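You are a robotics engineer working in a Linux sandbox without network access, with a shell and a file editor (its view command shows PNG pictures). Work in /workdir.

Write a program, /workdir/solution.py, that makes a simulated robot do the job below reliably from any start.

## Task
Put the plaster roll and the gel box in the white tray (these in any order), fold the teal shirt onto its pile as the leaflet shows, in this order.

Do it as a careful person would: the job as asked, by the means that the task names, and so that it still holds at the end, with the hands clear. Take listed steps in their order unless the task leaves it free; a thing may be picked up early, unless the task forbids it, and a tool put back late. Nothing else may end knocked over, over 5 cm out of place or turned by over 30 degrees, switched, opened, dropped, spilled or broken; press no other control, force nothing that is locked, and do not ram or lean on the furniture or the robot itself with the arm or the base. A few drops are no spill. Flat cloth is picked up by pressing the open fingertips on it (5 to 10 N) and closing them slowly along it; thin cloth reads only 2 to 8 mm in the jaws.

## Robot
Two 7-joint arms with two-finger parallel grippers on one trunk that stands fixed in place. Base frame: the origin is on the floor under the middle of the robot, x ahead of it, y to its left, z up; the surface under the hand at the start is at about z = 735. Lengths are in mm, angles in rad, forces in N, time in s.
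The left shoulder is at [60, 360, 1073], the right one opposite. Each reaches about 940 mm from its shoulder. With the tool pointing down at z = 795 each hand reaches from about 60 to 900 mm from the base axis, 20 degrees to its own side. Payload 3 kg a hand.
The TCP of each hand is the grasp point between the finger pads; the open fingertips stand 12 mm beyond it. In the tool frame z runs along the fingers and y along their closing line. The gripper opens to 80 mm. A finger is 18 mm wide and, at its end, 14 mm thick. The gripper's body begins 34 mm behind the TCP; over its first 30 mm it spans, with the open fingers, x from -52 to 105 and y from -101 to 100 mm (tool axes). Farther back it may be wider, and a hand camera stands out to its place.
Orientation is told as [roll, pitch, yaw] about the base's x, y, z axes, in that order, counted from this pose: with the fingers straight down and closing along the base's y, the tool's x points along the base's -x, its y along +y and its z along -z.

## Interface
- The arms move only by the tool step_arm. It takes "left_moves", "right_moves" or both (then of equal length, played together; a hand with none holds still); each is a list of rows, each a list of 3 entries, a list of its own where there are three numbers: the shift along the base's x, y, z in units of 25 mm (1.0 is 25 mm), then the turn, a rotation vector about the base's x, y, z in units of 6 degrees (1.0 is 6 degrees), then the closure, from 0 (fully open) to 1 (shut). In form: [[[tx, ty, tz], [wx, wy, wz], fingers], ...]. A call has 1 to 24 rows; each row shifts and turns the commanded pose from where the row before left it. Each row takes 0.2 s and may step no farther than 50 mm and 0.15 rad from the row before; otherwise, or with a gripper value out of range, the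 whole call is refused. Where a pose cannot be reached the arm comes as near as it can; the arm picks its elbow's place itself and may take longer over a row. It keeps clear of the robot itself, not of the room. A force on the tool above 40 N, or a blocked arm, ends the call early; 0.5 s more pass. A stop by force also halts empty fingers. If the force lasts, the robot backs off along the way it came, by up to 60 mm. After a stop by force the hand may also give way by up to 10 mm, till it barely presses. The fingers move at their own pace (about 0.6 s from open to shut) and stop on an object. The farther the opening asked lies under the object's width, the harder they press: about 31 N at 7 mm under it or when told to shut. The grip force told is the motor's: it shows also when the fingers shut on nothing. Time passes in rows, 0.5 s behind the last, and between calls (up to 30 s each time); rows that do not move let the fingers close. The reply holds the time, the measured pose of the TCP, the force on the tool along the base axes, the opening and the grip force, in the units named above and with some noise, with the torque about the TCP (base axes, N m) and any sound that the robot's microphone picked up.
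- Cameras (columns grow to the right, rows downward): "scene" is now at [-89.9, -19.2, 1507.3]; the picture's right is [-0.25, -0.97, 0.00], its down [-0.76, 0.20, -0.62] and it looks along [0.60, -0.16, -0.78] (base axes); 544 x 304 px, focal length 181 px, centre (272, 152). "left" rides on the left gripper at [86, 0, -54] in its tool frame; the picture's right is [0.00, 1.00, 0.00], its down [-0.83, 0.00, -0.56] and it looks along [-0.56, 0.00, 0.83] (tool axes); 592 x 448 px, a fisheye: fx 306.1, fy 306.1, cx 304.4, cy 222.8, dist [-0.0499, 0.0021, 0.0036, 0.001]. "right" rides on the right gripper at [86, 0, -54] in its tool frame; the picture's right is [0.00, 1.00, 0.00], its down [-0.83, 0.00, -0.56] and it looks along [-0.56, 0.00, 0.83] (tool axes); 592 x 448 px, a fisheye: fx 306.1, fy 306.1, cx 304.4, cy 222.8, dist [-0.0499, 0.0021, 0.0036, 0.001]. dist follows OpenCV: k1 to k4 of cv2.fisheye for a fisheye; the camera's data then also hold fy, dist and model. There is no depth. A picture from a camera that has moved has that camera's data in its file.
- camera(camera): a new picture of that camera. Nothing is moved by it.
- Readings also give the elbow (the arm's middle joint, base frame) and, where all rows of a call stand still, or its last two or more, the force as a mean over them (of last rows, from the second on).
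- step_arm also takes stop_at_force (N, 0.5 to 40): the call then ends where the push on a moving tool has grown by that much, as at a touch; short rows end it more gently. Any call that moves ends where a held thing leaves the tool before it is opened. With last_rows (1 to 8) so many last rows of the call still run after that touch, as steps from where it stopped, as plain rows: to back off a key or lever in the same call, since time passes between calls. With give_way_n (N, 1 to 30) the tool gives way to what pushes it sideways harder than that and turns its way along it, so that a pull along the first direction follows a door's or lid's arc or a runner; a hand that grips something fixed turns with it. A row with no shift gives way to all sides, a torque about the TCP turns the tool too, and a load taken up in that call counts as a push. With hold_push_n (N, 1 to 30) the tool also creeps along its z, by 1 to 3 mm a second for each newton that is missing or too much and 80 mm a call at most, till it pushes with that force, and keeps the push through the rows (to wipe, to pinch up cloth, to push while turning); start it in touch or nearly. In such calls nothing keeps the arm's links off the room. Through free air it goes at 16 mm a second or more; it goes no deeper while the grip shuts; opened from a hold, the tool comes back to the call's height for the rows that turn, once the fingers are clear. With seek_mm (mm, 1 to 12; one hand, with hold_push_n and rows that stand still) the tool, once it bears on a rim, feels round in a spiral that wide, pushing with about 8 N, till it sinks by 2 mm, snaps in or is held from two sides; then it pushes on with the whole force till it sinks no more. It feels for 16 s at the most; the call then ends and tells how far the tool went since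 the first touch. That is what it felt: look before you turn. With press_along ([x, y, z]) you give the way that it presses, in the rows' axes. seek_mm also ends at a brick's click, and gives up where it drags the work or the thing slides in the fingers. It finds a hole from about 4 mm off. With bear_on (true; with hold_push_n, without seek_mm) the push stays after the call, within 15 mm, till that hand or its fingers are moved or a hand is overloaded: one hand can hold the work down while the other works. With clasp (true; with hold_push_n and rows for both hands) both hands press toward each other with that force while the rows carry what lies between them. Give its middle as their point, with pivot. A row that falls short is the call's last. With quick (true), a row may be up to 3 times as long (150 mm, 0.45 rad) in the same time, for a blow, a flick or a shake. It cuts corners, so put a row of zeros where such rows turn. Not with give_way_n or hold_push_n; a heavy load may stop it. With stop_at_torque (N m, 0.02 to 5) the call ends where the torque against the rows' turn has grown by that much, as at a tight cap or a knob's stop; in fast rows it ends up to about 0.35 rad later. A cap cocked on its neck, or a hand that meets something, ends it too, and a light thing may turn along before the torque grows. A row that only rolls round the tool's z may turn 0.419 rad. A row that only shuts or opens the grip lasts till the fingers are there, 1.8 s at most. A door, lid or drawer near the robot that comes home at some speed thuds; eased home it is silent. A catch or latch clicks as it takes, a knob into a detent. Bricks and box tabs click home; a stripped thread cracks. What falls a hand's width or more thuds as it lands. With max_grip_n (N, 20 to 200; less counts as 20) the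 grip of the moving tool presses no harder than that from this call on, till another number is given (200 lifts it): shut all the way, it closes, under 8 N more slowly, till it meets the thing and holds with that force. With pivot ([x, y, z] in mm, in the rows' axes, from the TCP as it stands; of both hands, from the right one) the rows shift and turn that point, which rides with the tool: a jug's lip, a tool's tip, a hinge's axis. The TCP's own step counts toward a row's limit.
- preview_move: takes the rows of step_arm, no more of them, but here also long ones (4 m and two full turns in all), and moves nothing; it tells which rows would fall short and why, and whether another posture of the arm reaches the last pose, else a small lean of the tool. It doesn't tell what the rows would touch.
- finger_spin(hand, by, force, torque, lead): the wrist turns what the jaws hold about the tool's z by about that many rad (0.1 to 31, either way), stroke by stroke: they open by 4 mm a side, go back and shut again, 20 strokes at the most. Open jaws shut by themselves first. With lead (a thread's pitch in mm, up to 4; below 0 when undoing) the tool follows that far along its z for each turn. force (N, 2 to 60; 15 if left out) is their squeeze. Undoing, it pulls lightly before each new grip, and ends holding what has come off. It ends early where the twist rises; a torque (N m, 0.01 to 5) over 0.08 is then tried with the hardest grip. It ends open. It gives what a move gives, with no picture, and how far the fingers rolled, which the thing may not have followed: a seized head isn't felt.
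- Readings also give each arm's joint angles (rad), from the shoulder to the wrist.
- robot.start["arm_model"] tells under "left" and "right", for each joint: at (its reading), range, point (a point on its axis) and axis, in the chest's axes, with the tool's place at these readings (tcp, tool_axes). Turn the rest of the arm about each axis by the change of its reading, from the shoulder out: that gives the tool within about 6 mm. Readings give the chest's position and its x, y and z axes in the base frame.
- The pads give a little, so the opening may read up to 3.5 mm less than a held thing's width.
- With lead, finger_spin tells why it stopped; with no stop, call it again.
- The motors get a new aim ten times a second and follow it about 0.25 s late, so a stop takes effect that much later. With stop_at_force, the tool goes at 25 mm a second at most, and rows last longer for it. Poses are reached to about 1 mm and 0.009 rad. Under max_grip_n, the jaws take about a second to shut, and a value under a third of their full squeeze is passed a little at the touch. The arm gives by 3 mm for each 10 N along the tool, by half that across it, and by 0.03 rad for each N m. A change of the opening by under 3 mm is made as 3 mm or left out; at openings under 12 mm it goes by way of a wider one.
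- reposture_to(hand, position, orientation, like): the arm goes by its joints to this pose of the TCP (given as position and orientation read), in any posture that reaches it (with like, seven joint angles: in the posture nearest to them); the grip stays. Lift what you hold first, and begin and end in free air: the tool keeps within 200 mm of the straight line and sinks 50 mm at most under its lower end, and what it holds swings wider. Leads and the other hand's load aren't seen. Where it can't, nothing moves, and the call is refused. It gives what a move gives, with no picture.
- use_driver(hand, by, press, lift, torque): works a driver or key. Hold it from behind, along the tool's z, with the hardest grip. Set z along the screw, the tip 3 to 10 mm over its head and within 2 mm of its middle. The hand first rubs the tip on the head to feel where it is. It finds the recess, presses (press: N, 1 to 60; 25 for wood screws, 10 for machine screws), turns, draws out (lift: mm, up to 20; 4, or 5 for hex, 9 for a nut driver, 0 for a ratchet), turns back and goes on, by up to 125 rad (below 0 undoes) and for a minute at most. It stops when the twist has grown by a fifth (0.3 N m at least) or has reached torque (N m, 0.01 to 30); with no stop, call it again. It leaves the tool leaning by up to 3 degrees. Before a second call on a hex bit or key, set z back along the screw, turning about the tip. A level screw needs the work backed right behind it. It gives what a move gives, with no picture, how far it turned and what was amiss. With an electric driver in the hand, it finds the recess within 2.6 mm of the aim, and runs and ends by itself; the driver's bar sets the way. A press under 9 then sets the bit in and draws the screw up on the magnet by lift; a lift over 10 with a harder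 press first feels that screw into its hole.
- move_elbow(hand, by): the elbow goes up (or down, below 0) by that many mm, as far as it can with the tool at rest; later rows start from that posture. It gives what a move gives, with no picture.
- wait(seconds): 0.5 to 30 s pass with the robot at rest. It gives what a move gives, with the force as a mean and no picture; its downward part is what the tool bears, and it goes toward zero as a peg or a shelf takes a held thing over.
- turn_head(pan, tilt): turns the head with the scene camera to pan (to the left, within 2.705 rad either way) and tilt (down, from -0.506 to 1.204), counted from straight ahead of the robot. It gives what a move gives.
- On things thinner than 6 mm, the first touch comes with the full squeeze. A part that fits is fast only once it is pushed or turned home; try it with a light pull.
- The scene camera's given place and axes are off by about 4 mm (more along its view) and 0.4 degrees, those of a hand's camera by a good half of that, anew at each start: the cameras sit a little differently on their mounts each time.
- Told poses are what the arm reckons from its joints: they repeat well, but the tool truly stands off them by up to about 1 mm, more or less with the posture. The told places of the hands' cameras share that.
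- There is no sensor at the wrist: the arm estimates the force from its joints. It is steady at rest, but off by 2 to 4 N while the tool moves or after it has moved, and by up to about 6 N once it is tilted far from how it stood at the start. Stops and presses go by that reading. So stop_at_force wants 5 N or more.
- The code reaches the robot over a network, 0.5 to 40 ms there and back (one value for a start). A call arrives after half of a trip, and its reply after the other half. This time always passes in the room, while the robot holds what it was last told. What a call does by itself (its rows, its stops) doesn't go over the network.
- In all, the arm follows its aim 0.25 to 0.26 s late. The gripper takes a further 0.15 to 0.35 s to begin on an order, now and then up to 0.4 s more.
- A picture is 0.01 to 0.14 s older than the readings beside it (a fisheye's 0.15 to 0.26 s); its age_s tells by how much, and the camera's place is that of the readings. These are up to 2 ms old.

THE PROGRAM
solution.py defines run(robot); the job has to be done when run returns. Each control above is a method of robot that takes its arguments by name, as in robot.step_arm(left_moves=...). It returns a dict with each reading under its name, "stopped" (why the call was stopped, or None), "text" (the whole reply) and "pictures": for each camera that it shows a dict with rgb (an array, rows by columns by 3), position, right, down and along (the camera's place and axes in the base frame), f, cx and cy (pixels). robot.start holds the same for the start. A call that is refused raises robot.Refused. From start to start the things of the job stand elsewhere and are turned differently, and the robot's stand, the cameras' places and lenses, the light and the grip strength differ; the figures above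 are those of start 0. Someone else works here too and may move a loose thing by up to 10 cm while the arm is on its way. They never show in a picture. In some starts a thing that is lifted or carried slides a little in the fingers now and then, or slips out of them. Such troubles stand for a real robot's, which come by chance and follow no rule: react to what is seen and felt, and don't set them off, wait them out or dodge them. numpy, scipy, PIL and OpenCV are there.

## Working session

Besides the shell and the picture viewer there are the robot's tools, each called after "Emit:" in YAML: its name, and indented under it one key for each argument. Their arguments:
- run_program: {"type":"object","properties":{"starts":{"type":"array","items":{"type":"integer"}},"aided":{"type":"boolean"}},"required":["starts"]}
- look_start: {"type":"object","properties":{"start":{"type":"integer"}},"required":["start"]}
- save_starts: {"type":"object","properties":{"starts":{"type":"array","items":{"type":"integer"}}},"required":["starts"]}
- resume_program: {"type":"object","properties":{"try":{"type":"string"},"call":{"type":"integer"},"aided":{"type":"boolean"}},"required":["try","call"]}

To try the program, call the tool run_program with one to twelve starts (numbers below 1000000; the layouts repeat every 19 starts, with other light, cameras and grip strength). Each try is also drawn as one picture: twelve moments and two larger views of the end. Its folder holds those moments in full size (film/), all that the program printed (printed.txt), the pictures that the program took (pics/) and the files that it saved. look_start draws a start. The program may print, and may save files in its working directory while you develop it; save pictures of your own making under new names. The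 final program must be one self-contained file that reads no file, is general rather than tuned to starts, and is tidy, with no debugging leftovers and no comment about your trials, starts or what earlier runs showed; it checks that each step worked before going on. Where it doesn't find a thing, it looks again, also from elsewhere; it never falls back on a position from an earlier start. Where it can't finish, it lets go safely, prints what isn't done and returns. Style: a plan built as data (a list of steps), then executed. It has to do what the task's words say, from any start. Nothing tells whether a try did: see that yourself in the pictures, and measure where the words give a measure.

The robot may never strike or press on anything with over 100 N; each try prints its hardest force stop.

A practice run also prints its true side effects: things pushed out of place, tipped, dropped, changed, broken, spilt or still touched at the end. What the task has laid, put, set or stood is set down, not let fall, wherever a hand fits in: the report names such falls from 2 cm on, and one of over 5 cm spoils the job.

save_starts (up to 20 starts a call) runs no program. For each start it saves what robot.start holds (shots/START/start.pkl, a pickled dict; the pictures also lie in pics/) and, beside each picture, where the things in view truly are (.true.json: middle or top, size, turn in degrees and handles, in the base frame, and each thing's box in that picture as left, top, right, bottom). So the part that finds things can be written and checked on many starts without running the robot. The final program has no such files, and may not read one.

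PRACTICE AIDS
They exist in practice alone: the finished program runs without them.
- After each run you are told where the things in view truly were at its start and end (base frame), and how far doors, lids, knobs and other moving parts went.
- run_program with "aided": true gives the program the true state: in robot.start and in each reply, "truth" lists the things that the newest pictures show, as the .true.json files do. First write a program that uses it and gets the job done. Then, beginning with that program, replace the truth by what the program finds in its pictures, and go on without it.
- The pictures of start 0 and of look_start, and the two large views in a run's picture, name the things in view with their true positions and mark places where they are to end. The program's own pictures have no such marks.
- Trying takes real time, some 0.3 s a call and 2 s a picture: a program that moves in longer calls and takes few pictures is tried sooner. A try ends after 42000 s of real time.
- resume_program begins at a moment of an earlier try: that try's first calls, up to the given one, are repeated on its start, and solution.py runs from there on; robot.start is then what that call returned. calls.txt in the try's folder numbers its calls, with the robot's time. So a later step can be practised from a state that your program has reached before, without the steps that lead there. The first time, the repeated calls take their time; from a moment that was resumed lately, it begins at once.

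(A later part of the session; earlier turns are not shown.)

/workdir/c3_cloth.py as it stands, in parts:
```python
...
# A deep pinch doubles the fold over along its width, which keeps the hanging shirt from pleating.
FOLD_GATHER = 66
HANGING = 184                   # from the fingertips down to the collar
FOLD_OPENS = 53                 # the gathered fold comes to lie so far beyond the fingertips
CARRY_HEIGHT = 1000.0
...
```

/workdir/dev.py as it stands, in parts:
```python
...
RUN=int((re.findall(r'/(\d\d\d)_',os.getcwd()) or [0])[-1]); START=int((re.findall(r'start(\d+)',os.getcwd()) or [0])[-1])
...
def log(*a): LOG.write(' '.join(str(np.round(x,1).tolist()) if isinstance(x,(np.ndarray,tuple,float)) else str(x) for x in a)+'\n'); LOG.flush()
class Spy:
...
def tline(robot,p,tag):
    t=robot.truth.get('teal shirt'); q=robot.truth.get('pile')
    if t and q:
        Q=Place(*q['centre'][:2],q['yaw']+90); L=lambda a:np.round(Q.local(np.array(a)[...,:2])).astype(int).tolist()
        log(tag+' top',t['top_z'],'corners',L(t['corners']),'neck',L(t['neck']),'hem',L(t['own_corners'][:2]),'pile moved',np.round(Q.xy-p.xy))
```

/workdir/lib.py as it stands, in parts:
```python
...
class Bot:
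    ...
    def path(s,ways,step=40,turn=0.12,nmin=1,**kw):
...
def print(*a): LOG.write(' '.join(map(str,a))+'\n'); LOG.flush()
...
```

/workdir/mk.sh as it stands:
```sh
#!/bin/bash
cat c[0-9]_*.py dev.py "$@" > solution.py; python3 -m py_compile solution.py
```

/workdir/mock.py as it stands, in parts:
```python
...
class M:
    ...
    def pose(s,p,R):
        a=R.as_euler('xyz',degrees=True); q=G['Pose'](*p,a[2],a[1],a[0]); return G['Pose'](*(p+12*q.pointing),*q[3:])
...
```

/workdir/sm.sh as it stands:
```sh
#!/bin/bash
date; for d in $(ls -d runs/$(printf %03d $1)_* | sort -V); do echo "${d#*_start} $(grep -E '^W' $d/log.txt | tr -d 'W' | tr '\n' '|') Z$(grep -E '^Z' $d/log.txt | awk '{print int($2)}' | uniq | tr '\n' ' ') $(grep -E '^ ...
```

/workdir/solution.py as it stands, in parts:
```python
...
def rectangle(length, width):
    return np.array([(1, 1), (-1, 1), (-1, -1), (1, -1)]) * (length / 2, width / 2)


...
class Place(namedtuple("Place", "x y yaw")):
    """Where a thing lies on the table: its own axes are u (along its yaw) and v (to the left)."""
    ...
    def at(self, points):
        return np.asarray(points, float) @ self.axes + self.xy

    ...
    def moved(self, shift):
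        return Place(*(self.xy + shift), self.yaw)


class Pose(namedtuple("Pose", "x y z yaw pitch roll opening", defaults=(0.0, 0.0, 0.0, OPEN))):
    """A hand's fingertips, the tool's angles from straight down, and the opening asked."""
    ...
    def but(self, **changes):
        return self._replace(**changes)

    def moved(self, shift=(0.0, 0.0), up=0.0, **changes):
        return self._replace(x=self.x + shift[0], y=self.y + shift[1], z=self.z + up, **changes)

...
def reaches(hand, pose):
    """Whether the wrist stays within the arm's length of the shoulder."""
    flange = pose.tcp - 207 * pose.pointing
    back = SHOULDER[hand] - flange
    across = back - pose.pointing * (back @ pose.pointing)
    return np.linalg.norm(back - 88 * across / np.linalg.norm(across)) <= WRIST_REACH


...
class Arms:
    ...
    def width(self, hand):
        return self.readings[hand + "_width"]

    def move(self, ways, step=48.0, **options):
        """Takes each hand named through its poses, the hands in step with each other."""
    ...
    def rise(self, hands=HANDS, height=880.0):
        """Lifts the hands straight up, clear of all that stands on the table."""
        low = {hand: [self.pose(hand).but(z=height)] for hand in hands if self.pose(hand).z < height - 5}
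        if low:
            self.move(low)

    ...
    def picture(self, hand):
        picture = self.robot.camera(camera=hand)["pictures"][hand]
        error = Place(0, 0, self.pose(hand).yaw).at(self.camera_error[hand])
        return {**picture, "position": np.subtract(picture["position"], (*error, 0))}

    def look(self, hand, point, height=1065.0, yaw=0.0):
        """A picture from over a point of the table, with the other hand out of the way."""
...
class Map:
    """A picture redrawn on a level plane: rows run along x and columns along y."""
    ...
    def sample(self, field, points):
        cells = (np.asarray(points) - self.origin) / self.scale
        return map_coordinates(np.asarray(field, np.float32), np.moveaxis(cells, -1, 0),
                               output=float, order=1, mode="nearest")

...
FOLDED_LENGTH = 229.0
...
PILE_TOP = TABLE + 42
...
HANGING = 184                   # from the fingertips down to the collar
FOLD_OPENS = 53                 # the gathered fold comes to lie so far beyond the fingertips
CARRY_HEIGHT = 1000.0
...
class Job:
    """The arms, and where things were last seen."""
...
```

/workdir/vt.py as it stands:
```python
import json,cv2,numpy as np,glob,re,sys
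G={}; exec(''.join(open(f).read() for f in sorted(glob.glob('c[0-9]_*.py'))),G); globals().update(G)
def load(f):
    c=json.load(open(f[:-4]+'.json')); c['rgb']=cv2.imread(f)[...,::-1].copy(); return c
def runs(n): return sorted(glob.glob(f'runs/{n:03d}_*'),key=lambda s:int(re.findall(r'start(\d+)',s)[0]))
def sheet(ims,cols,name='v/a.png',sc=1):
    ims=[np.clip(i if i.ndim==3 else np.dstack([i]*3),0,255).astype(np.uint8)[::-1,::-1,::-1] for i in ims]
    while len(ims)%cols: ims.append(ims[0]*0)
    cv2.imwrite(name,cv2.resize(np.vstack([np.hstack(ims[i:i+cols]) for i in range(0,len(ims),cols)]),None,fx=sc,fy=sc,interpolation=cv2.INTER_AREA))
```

View /workdir/v/a.png

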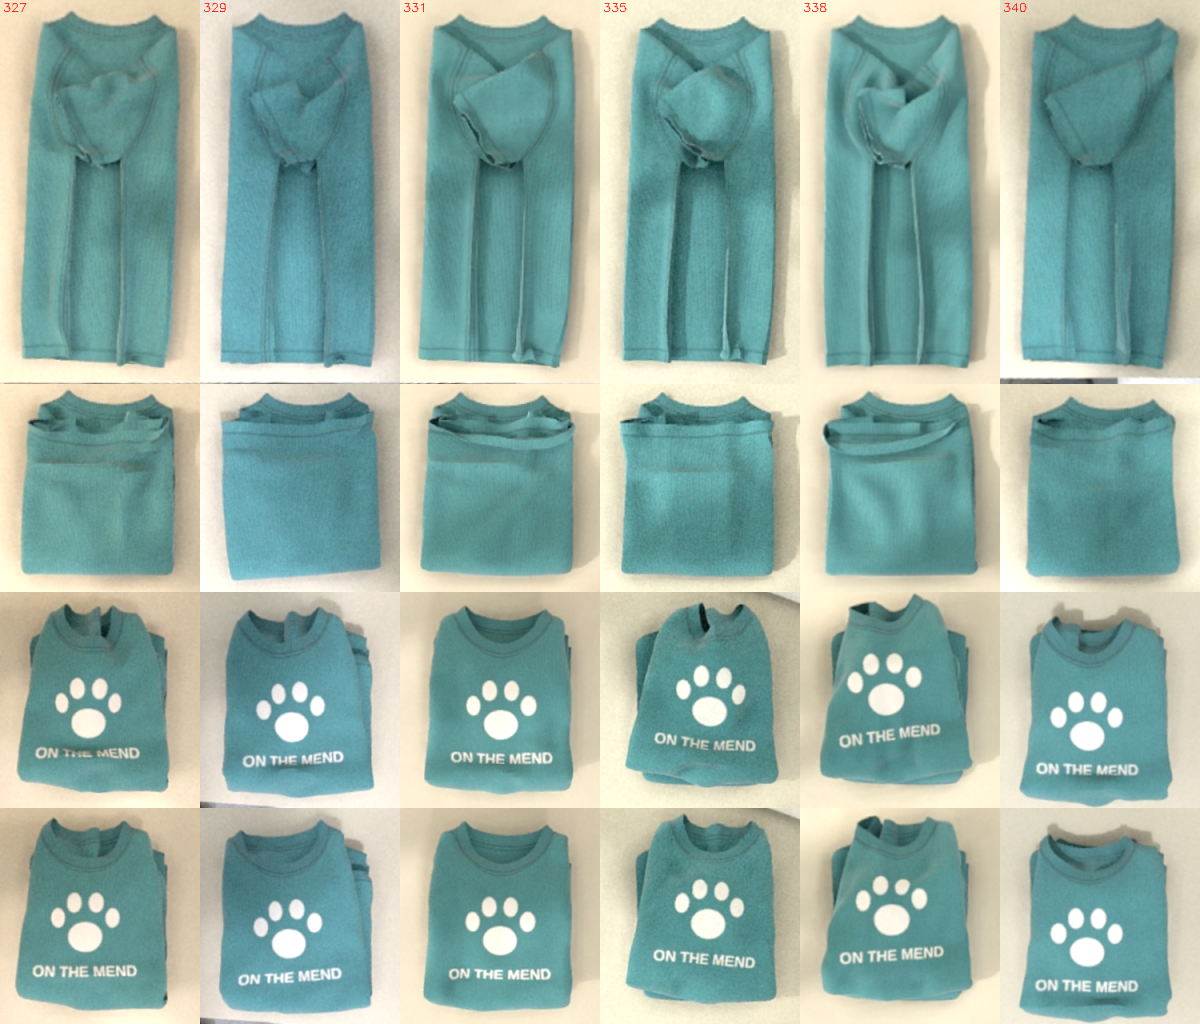

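```bash
cd /workdir
cat > ci.py <<'E'
from vt import *
for n,k in ((18,338),(18,335),(18,327),(17,305),(17,307),(17,309)):
    d=f'runs/{n:03d}_start{k}'; cams=[l.split()[0] for l in open(d+'/calls.txt') if 'camera' in l]
    F=sorted(f for f in glob.glob(d+'/pics/*.png') if '/000_' not in f and not f.endswith('scene.png'))
    P=[load(f) for f in F]; i=max(i for i,p in enumerate(P) if p['position'][2]>1130 and 'right' in F[i])+2
    print(k,len(cams),len(F),'call',cams[i],np.round(P[i]['position']),np.round(P[i+1]['position']))
E
python3 ci.py
cat > rx.py <<'E'
VAR={}
V={}
VS={}
exec(open('/workdir/variants.txt').read()) if 0 else None
E
cat > rx.py <<'E'
# resumed experiments: from just after the hem fold
VAR={}
def lift_by_fold(arms, forward):
    held = arms.pose("right"); r=V.get('roll',0)
    high = held.but(z=CARRY_HEIGHT,roll=r)
    ahead = next((far for far in range(150, 0, -10) if reaches("right", high.moved(far * forward))), 0)
    arms.move({"right": [held.moved(3 * forward, 10), held.moved(0.6 * ahead * forward, 150,roll=r),
                         high.moved(ahead * forward)]}, step=30)
    log('hang width',arms.width('right'))
def way_down(pile, lean):
    end = FOLD_OPENS - FOLDED_LENGTH / 2; r=V.get('over',15)
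    marks = V.get('marks') or ((158, CARRY_HEIGHT, r), (158, PILE_TOP + HANGING - 15, r), (114, PILE_TOP + HANGING - 20, max(r,20)))
    marks += ((end + 43, PILE_TOP + 46, lean - 3), (end, PILE_TOP + 28, lean), (end, PILE_TOP + 26, lean))
    return [Pose(*pile.at((u, 0)), z, pile.yaw - 90, 0, roll, 0) for u, z, roll in marks]
_smooth=smooth
def smooth(job):
    p=job.pile; v=Map(job.arms.look('right',p.xy+(30,0),1010),790,p.xy,250); keep(v,p,'r0.png'); tline(job.arms.robot,p,'L')
    V.get('smooth',_smooth)(job)
    v=Map(job.arms.look('right',p.xy+(30,0),1010),790,p.xy,250); keep(v,p,'r1.png'); tline(job.arms.robot,p,'T')
    g=Pose(*p.at((-20,200)),845,p.yaw-90,-45); job.arms.move({'right':[g.but(z=980),g,g]}); cv2.imwrite('q0.png',job.arms.picture('right')['rgb'][::-1,::-1,::-1])
def keep(v,Q,name):
    g=np.dstack(np.meshgrid(np.arange(-140,140.),np.arange(-120,120.),indexing='ij')); P=Q.at(g)
    im=np.dstack([v.sample(v.rgb[...,c],P) for c in range(3)]); im=np.clip(255*(im/np.percentile(im,97))**.7,0,255).astype(np.uint8).copy()
    cv2.rectangle(im,(120-94,140-114),(120+94,140+114),(255,0,0),1); cv2.imwrite(name,im[::-1,::-1,::-1])
def run(robot):
    global V
    robot=Spy(robot); V=VARIANTS.get(RUN,DEFAULT); globals().update({k:v for k,v in V.items() if k.isupper()}); log('#',{k:getattr(v,'__name__',v) for k,v in V.items()})
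    job=Job(robot); job.shirt=Place(*(job.arms.pose('right').xy-(360,0)),0)
    for f in (find_pile,calibrate_camera,turn_onto_pile,smooth): f(job)
    job.arms.rise(height=950)
E
cat > rxv.py <<'E'
DEFAULT={'FOLD_GATHER':75}
VARIANTS={}
E
./mk.sh rx.py rxv.py
cat > rv.py <<'E'
# rv.py FIRST LAST : resumed experiments
from vt import *
import os
cols=[]
for n in range(int(sys.argv[1]),int(sys.argv[2])+1):
  for d in sorted(glob.glob(f'runs/{n:03d}_*')):
    if not os.path.exists(d+'/q0.png'): print(d,'unfinished'); continue
    L=open(d+'/log.txt').read().split('\n'); print(d[5:],L[0][2:90],[l for l in L if l[:2] in('W ','ha')][:2],[l[:11] for l in L if l[:2] in('L ','T ')],[l[:60] for l in L if l[:1]=='!' and 'changed' not in l])
    q=cv2.resize(cv2.imread(d+'/q0.png')[165:330,140:470],(240,120),interpolation=cv2.INTER_AREA); q=np.clip(255*(q/np.percentile(q,97))**.7,0,255).astype(np.uint8)
    im=np.vstack([cv2.imread(d+'/r0.png'),cv2.imread(d+'/r1.png'),q]); cv2.putText(im,d[5:].replace('start',''),(3,14),0,.5,(0,0,255),1); cols.append(im)
n=int(os.environ.get('C',min(6,len(cols))))
while len(cols)%n: cols.append(cols[0]*0)
sc=float(os.environ.get('SC',.7)); cv2.imwrite('v/a.png',cv2.resize(np.vstack([np.hstack(cols[i:i+n]) for i in range(0,len(cols),n)]),None,fx=sc,fy=sc,interpolation=cv2.INTER_AREA))
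E
cat > mk2.py <<'E'
import sys; sys.argv=sys.argv[:1]
exec(open('mock.py').read())
for k in (15,12,4):
    d=f'/tmp/mock/x_start{k}'; os.makedirs(d,exist_ok=True); os.chdir(d); G={}; exec(open('/workdir/solution.py').read(),G)
    for r in [0,*G['VARIANTS']]:
        G={}; exec(open('/workdir/solution.py').read(),G); G['RUN']=r; m=M(k); m.n=3; m.hem=m.hem-(80,-40); m.r['right_position']=[m.hem[0]+360,m.hem[1],1020]; m.start=dict(m.start,right_position=m.r['right_position']); G['run'](m); print(k,r,m.far or 'ok',end='; ')
E
python3 mk2.py
```

```text
338 26 26 call 69 [ 627. -111. 1096.] [ 524. -598. 1096.]
335 26 26 call 69 [ 589. -167. 1096.] [ 525. -601. 1097.]
327 25 25 call 69 [ 621. -108. 1096.] [ 523. -600. 1096.]
305 25 25 call 68 [ 615. -150. 1096.] [ 526. -600. 1097.]
307 25 25 call 68 [ 652.  -95. 1096.] [ 526. -600. 1096.]
309 25 25 call 68 [ 658.  -81. 1097.] [ 524. -600. 1096.]
15 0 ok; 12 0 ok; 4 0 ok; 
```

Emit:
resume_program:
  try: "018_start338"
  call: 69
  aided: true

```text
start 338: the program ran to its end; ended at 209 s after 39 calls; force stops 0; side effects: none; picture: runs/019_start338/film.png
truly, at the start (base frame, mm): plaster roll middle [438.0, 90.0, 747.0], turned -83.0 degrees; shirt tray top [568.0, 236.0, 739.0], turned -85.0 degrees; gel box middle [533.0, 114.0, 748.0], turned -19.0 degrees; teal shirt middle [661.0, -150.0, 737.0], its own corners (two of the hem, then the upper outer ends) [[430.0, -317.0, 737.0], [430.0, 16.0, 737.0], [776.0, 102.0, 738.0], [776.0, -402.0, 738.0]], the middle of its top edge [864.0, -150.0, 737.0], 100% lying open; white tray middle [568.0, 236.0, 750.0], turned -85.0 degrees; red tape gun middle [589.0, 454.0, 764.0], turned 10.0 degrees; folded teal shirt middle [563.0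, -511.0, 766.0], turned -98.0 degrees; brown carton right wall middle [555.0, 660.0, 739.0], turned to 2.0 degrees (shut 90.0, open 0.0); folded teal shirt middle [560.0, -525.0, 745.0], turned -101.0 degrees; brown carton right bottom flap middle [473.0, 660.0, 739.0], turned to -0.0 degrees (shut 90.0, open 0.0); brown carton right top flap middle [637.0, 660.0, 739.0], turned to -0.0 degrees (shut 90.0, open 0.0)
truly, at the end (base frame, mm): plaster roll middle [607.0, 239.0, 751.0], turned -79.0 degrees; shirt tray top [568.0, 236.0, 739.0], turned -85.0 degrees; gel box middle [536.0, 231.0, 752.0], turned -85.0 degrees; teal shirt middle [527.0, -502.0, 790.0], its own corners (two of the hem, then the upper outer ends) [[619.0, -494.0, 785.0], [598.0, -553.0, 781.0], [571.0, -460.0, 805.0], [558.0, -541.0, 791.0]], the middle of its top edge [649.0, -518.0, 784.0], 28% lying open; folded teal shirt middle [563.0, -511.0, 766.0], turned -98.0 degrees; folded teal shirt middle [560.0, -525.0, 745.0], turned -101.0 degrees; white tray middle [568.0, 236.0, 750.0], turned -85.0 degrees; red tape gun middle [589.0, 454.0, 764.0], turned 10.0 degrees; brown carton right bottom flap middle [473.0, 660.0, 739.0], turned to -0.0 degrees (shut 90.0, open 0.0)
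truly, parts that move: brown carton right wall turns from 90 (shut) to 0 (open) degrees: 2 at the start, 2 to 2 on the way, 2 at the end; brown carton right bottom flap turns from 90 (shut) to 0 (open) degrees: -0 at the start, -0 to -0 on the way, -0 at the end; brown carton right top flap turns from 90 (shut) to 0 (open) degrees: -0 at the start, -0 to -0 on the way, -0 at the end
```

Emit:
resume_program:
  try: "018_start335"
  call: 69
  aided: true

```text
start 335: the program ran to its end; ended at 212 s after 37 calls; force stops 0; side effects: none; picture: runs/020_start335/film.png
truly, at the start (base frame, mm): plaster roll middle [375.0, 3.0, 747.0], turned -103.0 degrees; shirt tray top [441.0, 122.0, 739.0], turned -98.0 degrees; gel box middle [503.0, -16.0, 748.0], turned 3.0 degrees; teal shirt middle [611.0, -250.0, 737.0], its own corners (two of the hem, then the upper outer ends) [[379.0, -417.0, 737.0], [380.0, -84.0, 737.0], [726.0, 2.0, 738.0], [726.0, -503.0, 738.0]], the middle of its top edge [814.0, -250.0, 737.0], 100% lying open; white tray middle [441.0, 122.0, 750.0], turned -98.0 degrees; red tape gun middle [539.0, 354.0, 764.0], turned 10.0 degrees; folded teal shirt middle [536.0, -660.0, 766.0], turned -76.0 degrees; folded teal shirt middle [538.0, -662.0, 745.0], turned -79.0 degrees
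truly, at the end (base frame, mm): plaster roll middle [478.0, 118.0, 751.0], turned -151.0 degrees; shirt tray top [441.0, 122.0, 739.0], turned -98.0 degrees; gel box middle [411.0, 128.0, 752.0], turned -99.0 degrees; teal shirt middle [516.0, -668.0, 790.0], its own corners (two of the hem, then the upper outer ends) [[596.0, -617.0, 784.0], [602.0, -677.0, 781.0], [547.0, -638.0, 792.0], [546.0, -712.0, 787.0]], the middle of its top edge [642.0, -642.0, 783.0], 28% lying open; folded teal shirt middle [536.0, -660.0, 766.0], turned -76.0 degrees; red tape gun middle [539.0, 354.0, 764.0], turned 10.0 degrees; folded teal shirt middle [538.0, -662.0, 745.0], turned -79.0 degrees; white tray middle [441.0, 122.0, 750.0], turned -98.0 degrees; brown carton right bottom flap middle [423.0, 560.0, 739.0], turned to -0.0 degrees (shut 90.0, open 0.0); brown carton right wall middle [505.0, 560.0, 739.0], turned to 2.0 degrees (shut 90.0, open 0.0); brown carton back bottom flap middle [419.0, 590.0, 746.0], turned to 0.0 degrees (shut 90.0, open 0.0); brown carton back wall middle [505.0, 590.0, 746.0], turned to 178.0 degrees (shut 90.0, open 0.0); brown carton right top flap middle [588.0, 560.0, 739.0], turned to -0.0 degrees (shut 90.0, open 0.0); brown carton back top flap middle [591.0, 590.0, 746.0], turned to 0.0 degrees (shut 90.0, open 0.0)
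truly, parts that move: brown carton right wall turns from 90 (shut) to 0 (open) degrees: 2 at the start, 2 to 2 on the way, 2 at the end; brown carton right bottom flap turns from 90 (shut) to 0 (open) degrees: -0 at the start, -0 to -0 on the way, -0 at the end; brown carton back bottom flap turns from 90 (shut) to 0 (open) degrees: 0 at the start, 0 to 0 on the way, 0 at the end; brown carton back wall turns from 90 (shut) to 0 (open) degrees: 178 at the start, 178 to 178 on the way, 178 at the end; brown carton right top flap turns from 90 (shut) to 0 (open) degrees: -0 at the start, -0 to -0 on the way, -0 at the end; brown carton back top flap turns from 90 (shut) to 0 (open) degrees: 0 at the start, 0 to 0 on the way, 0 at the end
```

```bash
cd /workdir; ls -d runs/019* runs/02*; python3 rv.py 19 20
```

```text
runs/019_start338
runs/020_start335
019_start338 {'FOLD_GATHER': 75} ['W 8.7', 'hang width 8.6'] ['L top 817.0', 'T top 812.0'] []
020_start335 {'FOLD_GATHER': 75} ['W 11.0', 'hang width 10.8'] ['L top 815.0', 'T top 812.0'] []
```

View /workdir/v/a.png

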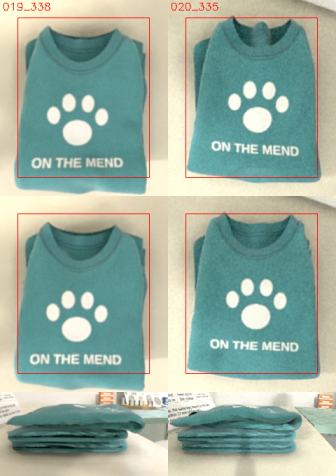

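```bash
cd /workdir
cat > rxv.py <<'E'
B={'FOLD_GATHER':75,'FOLD_OPENS':63,'HANGING':176}
DEFAULT=B
VARIANTS={21:{**B,'roll':40,'over':40},22:{**B,'roll':-30,'over':-20,'marks':((165,1000,-20),(165,938,-20),(114,933,20))},
23:{**B,'marks':((172,1000,15),(172,920,15),(120,918,30),(70,900,40))},24:{}}
E
./mk.sh rx.py rxv.py; python3 mk2.py
```

```text
15 0 ok; 15 21 ok; 15 22 ok; 15 23 ok; 15 24 ok; 12 0 ok; 12 21 ok; 12 22 ok; 12 23 ok; 12 24 ok; 4 0 ok; 4 21 ok; 4 22 ok; 4 23 ok; 4 24 ok; 
```

Emit:
resume_program:
  try: "018_start335"
  call: 69
  aided: true

```text
start 335: the program ran to its end; ended at 197 s after 37 calls; force stops 0; side effects: none; picture: runs/021_start335/film.png
truly, at the start (base frame, mm): plaster roll middle [375.0, 3.0, 747.0], turned -103.0 degrees; shirt tray top [441.0, 122.0, 739.0], turned -98.0 degrees; gel box middle [503.0, -16.0, 748.0], turned 3.0 degrees; teal shirt middle [611.0, -250.0, 737.0], its own corners (two of the hem, then the upper outer ends) [[379.0, -417.0, 737.0], [380.0, -84.0, 737.0], [726.0, 2.0, 738.0], [726.0, -503.0, 738.0]], the middle of its top edge [814.0, -250.0, 737.0], 100% lying open; white tray middle [441.0, 122.0, 750.0], turned -98.0 degrees; red tape gun middle [539.0, 354.0, 764.0], turned 10.0 degrees; folded teal shirt middle [536.0, -660.0, 766.0], turned -76.0 degrees; folded teal shirt middle [538.0, -662.0, 745.0], turned -79.0 degrees
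truly, at the end (base frame, mm): plaster roll middle [478.0, 118.0, 751.0], turned -151.0 degrees; shirt tray top [441.0, 122.0, 739.0], turned -98.0 degrees; gel box middle [411.0, 128.0, 752.0], turned -99.0 degrees; teal shirt middle [531.0, -668.0, 792.0], its own corners (two of the hem, then the upper outer ends) [[617.0, -633.0, 786.0], [612.0, -681.0, 782.0], [551.0, -624.0, 801.0], [556.0, -713.0, 794.0]], the middle of its top edge [654.0, -638.0, 771.0], 27% lying open; folded teal shirt middle [536.0, -660.0, 766.0], turned -76.0 degrees; red tape gun middle [539.0, 354.0, 764.0], turned 10.0 degrees; folded teal shirt middle [538.0, -662.0, 745.0], turned -79.0 degrees; white tray middle [441.0, 122.0, 750.0], turned -98.0 degrees; brown carton right bottom flap middle [423.0, 560.0, 739.0], turned to -0.0 degrees (shut 90.0, open 0.0); brown carton right wall middle [505.0, 560.0, 739.0], turned to 2.0 degrees (shut 90.0, open 0.0); brown carton back bottom flap middle [419.0, 590.0, 746.0], turned to 0.0 degrees (shut 90.0, open 0.0); brown carton back wall middle [505.0, 590.0, 746.0], turned to 178.0 degrees (shut 90.0, open 0.0); brown carton back top flap middle [591.0, 590.0, 746.0], turned to 0.0 degrees (shut 90.0, open 0.0)
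truly, parts that move: brown carton right bottom flap turns from 90 (shut) to 0 (open) degrees: -0 at the start, -0 to -0 on the way, -0 at the end; brown carton right wall turns from 90 (shut) to 0 (open) degrees: 2 at the start, 2 to 2 on the way, 2 at the end; brown carton back bottom flap turns from 90 (shut) to 0 (open) degrees: 0 at the start, 0 to 0 on the way, 0 at the end; brown carton back wall turns from 90 (shut) to 0 (open) degrees: 178 at the start, 178 to 178 on the way, 178 at the end; brown carton back top flap turns from 90 (shut) to 0 (open) degrees: 0 at the start, 0 to 0 on the way, 0 at the end
```

Emit:
resume_program:
  try: "018_start335"
  call: 69
  aided: true

```text
start 335: the program ran to its end; ended at 207 s after 37 calls; force stops 0; side effects: none; picture: runs/022_start335/film.png
truly, at the start (base frame, mm): plaster roll middle [375.0, 3.0, 747.0], turned -103.0 degrees; shirt tray top [441.0, 122.0, 739.0], turned -98.0 degrees; gel box middle [503.0, -16.0, 748.0], turned 3.0 degrees; teal shirt middle [611.0, -250.0, 737.0], its own corners (two of the hem, then the upper outer ends) [[379.0, -417.0, 737.0], [380.0, -84.0, 737.0], [726.0, 2.0, 738.0], [726.0, -503.0, 738.0]], the middle of its top edge [814.0, -250.0, 737.0], 100% lying open; white tray middle [441.0, 122.0, 750.0], turned -98.0 degrees; red tape gun middle [539.0, 354.0, 764.0], turned 10.0 degrees; folded teal shirt middle [536.0, -660.0, 766.0], turned -76.0 degrees; folded teal shirt middle [538.0, -662.0, 745.0], turned -79.0 degrees
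truly, at the end (base frame, mm): plaster roll middle [478.0, 118.0, 751.0], turned -151.0 degrees; shirt tray top [441.0, 122.0, 739.0], turned -98.0 degrees; gel box middle [411.0, 128.0, 752.0], turned -99.0 degrees; teal shirt middle [530.0, -668.0, 790.0], its own corners (two of the hem, then the upper outer ends) [[611.0, -620.0, 781.0], [600.0, -687.0, 780.0], [565.0, -639.0, 792.0], [550.0, -715.0, 786.0]], the middle of its top edge [658.0, -646.0, 784.0], 28% lying open; folded teal shirt middle [535.0, -660.0, 766.0], turned -76.0 degrees; red tape gun middle [539.0, 354.0, 764.0], turned 10.0 degrees; folded teal shirt middle [538.0, -662.0, 745.0], turned -79.0 degrees; white tray middle [441.0, 122.0, 750.0], turned -98.0 degrees; brown carton right bottom flap middle [423.0, 560.0, 739.0], turned to -0.0 degrees (shut 90.0, open 0.0); brown carton right wall middle [505.0, 560.0, 739.0], turned to 2.0 degrees (shut 90.0, open 0.0); brown carton back bottom flap middle [419.0, 590.0, 746.0], turned to 0.0 degrees (shut 90.0, open 0.0); brown carton back wall middle [505.0, 590.0, 746.0], turned to 178.0 degrees (shut 90.0, open 0.0); brown carton back top flap middle [591.0, 590.0, 746.0], turned to 0.0 degrees (shut 90.0, open 0.0)
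truly, parts that move: brown carton right bottom flap turns from 90 (shut) to 0 (open) degrees: -0 at the start, -0 to -0 on the way, -0 at the end; brown carton right wall turns from 90 (shut) to 0 (open) degrees: 2 at the start, 2 to 2 on the way, 2 at the end; brown carton back bottom flap turns from 90 (shut) to 0 (open) degrees: 0 at the start, 0 to 0 on the way, 0 at the end; brown carton back wall turns from 90 (shut) to 0 (open) degrees: 178 at the start, 178 to 178 on the way, 178 at the end; brown carton back top flap turns from 90 (shut) to 0 (open) degrees: 0 at the start, 0 to 0 on the way, 0 at the end
```

Emit:
resume_program:
  try: "018_start335"
  call: 69
  aided: true

```text
start 335: the program ran to its end; ended at 216 s after 37 calls; force stops 0; side effects: none; picture: runs/023_start335/film.png
truly, at the start (base frame, mm): plaster roll middle [375.0, 3.0, 747.0], turned -103.0 degrees; shirt tray top [441.0, 122.0, 739.0], turned -98.0 degrees; gel box middle [503.0, -16.0, 748.0], turned 3.0 degrees; teal shirt middle [611.0, -250.0, 737.0], its own corners (two of the hem, then the upper outer ends) [[379.0, -417.0, 737.0], [380.0, -84.0, 737.0], [726.0, 2.0, 738.0], [726.0, -503.0, 738.0]], the middle of its top edge [814.0, -250.0, 737.0], 100% lying open; white tray middle [441.0, 122.0, 750.0], turned -98.0 degrees; red tape gun middle [539.0, 354.0, 764.0], turned 10.0 degrees; folded teal shirt middle [536.0, -660.0, 766.0], turned -76.0 degrees; folded teal shirt middle [538.0, -662.0, 745.0], turned -79.0 degrees
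truly, at the end (base frame, mm): plaster roll middle [478.0, 118.0, 751.0], turned -151.0 degrees; shirt tray top [441.0, 122.0, 739.0], turned -98.0 degrees; gel box middle [411.0, 128.0, 752.0], turned -99.0 degrees; teal shirt middle [527.0, -665.0, 791.0], its own corners (two of the hem, then the upper outer ends) [[609.0, -621.0, 782.0], [624.0, -672.0, 783.0], [548.0, -629.0, 796.0], [555.0, -711.0, 787.0]], the middle of its top edge [653.0, -636.0, 782.0], 27% lying open; folded teal shirt middle [534.0, -660.0, 766.0], turned -76.0 degrees; red tape gun middle [539.0, 354.0, 764.0], turned 10.0 degrees; folded teal shirt middle [537.0, -662.0, 745.0], turned -79.0 degrees; white tray middle [441.0, 122.0, 750.0], turned -98.0 degrees; brown carton right bottom flap middle [423.0, 560.0, 739.0], turned to -0.0 degrees (shut 90.0, open 0.0); brown carton right wall middle [505.0, 560.0, 739.0], turned to 2.0 degrees (shut 90.0, open 0.0); brown carton back bottom flap middle [419.0, 590.0, 746.0], turned to 0.0 degrees (shut 90.0, open 0.0); brown carton back wall middle [505.0, 590.0, 746.0], turned to 178.0 degrees (shut 90.0, open 0.0); brown carton back top flap middle [591.0, 590.0, 746.0], turned to 0.0 degrees (shut 90.0, open 0.0)
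truly, parts that move: brown carton right bottom flap turns from 90 (shut) to 0 (open) degrees: -0 at the start, -0 to -0 on the way, -0 at the end; brown carton right wall turns from 90 (shut) to 0 (open) degrees: 2 at the start, 2 to 2 on the way, 2 at the end; brown carton back bottom flap turns from 90 (shut) to 0 (open) degrees: 0 at the start, 0 to 0 on the way, 0 at the end; brown carton back wall turns from 90 (shut) to 0 (open) degrees: 178 at the start, 178 to 178 on the way, 178 at the end; brown carton back top flap turns from 90 (shut) to 0 (open) degrees: 0 at the start, 0 to 0 on the way, 0 at the end
```

Emit:
resume_program:
  try: "018_start338"
  call: 69
  aided: true

```text
start 338: the program ran to its end; ended at 208 s after 39 calls; force stops 0; side effects: none; picture: runs/024_start338/film.png
truly, at the start (base frame, mm): plaster roll middle [438.0, 90.0, 747.0], turned -83.0 degrees; shirt tray top [568.0, 236.0, 739.0], turned -85.0 degrees; gel box middle [533.0, 114.0, 748.0], turned -19.0 degrees; teal shirt middle [661.0, -150.0, 737.0], its own corners (two of the hem, then the upper outer ends) [[430.0, -317.0, 737.0], [430.0, 16.0, 737.0], [776.0, 102.0, 738.0], [776.0, -402.0, 738.0]], the middle of its top edge [864.0, -150.0, 737.0], 100% lying open; white tray middle [568.0, 236.0, 750.0], turned -85.0 degrees; red tape gun middle [589.0, 454.0, 764.0], turned 10.0 degrees; folded teal shirt middle [563.0, -511.0, 766.0], turned -98.0 degrees; brown carton right wall middle [555.0, 660.0, 739.0], turned to 2.0 degrees (shut 90.0, open 0.0); folded teal shirt middle [560.0, -525.0, 745.0], turned -101.0 degrees; brown carton right bottom flap middle [473.0, 660.0, 739.0], turned to -0.0 degrees (shut 90.0,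 open 0.0); brown carton right top flap middle [637.0, 660.0, 739.0], turned to -0.0 degrees (shut 90.0, open 0.0)
truly, at the end (base frame, mm): plaster roll middle [607.0, 239.0, 751.0], turned -79.0 degrees; shirt tray top [568.0, 236.0, 739.0], turned -85.0 degrees; gel box middle [536.0, 231.0, 752.0], turned -85.0 degrees; teal shirt middle [558.0, -505.0, 794.0], its own corners (two of the hem, then the upper outer ends) [[628.0, -512.0, 782.0], [631.0, -568.0, 778.0], [603.0, -471.0, 810.0], [593.0, -538.0, 787.0]], the middle of its top edge [678.0, -516.0, 788.0], 26% lying open; folded teal shirt middle [563.0, -511.0, 766.0], turned -98.0 degrees; folded teal shirt middle [560.0, -525.0, 745.0], turned -101.0 degrees; white tray middle [568.0, 236.0, 750.0], turned -85.0 degrees; red tape gun middle [589.0, 454.0, 764.0], turned 10.0 degrees; brown carton right bottom flap middle [473.0, 660.0, 739.0], turned to -0.0 degrees (shut 90.0, open 0.0)
truly, parts that move: brown carton right wall turns from 90 (shut) to 0 (open) degrees: 2 at the start, 2 to 2 on the way, 2 at the end; brown carton right bottom flap turns from 90 (shut) to 0 (open) degrees: -0 at the start, -0 to -0 on the way, -0 at the end; brown carton right top flap turns from 90 (shut) to 0 (open) degrees: -0 at the start, -0 to -0 on the way, -0 at the end
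```

```bash
cd /workdir; python3 rv.py 20 24
```

```text
020_start335 {'FOLD_GATHER': 75} ['W 11.0', 'hang width 10.8'] ['L top 815.0', 'T top 812.0'] []
021_start335 {'FOLD_GATHER': 75, 'FOLD_OPENS': 63, 'HANGING': 176, 'roll': 40, 'over': 40} ['W 10.3', 'hang width 9.9'] ['L top 824.0', 'T top 817.0'] []
022_start335 {'FOLD_GATHER': 75, 'FOLD_OPENS': 63, 'HANGING': 176, 'roll': -30, 'over': -20, 'marks': ['W 10.6', 'hang width 10.1'] ['L top 820.0', 'T top 813.0'] []
023_start335 {'FOLD_GATHER': 75, 'FOLD_OPENS': 63, 'HANGING': 176, 'marks': ((172, 1000, 15), (172, 9 ['W 11.0', 'hang width 10.8'] ['L top 819.0', 'T top 814.0'] []
024_start338 {} ['W 7.8', 'hang width 7.5'] ['L top 831.0', 'T top 824.0'] []
```

View /workdir/v/a.png

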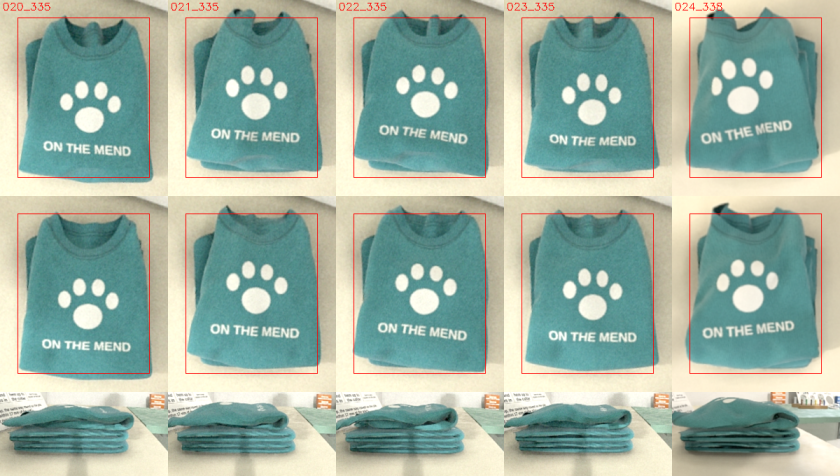

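```bash
cd /workdir; sed -i 's/^FOLD_GATHER = 66/FOLD_GATHER = 75/; s/^HANGING = 184 /HANGING = 177 /; s/^FOLD_OPENS = 53 /FOLD_OPENS = 62 /' c3_cloth.py; cat c[0-9]_*.py > solution.py; grep -n "^FOLD_GATHER\|^HANGING\|^FOLD_OPENS" solution.py; python3 mock.py $(seq 0 18) 2>&1 | cut -d'}' -f2- | sort | uniq -c
```

```text
912:FOLD_GATHER = 75
913:HANGING = 177                   # from the fingertips down to the collar
914:FOLD_OPENS = 62                 # the gathered fold comes to lie so far beyond the fingertips
     19  
```

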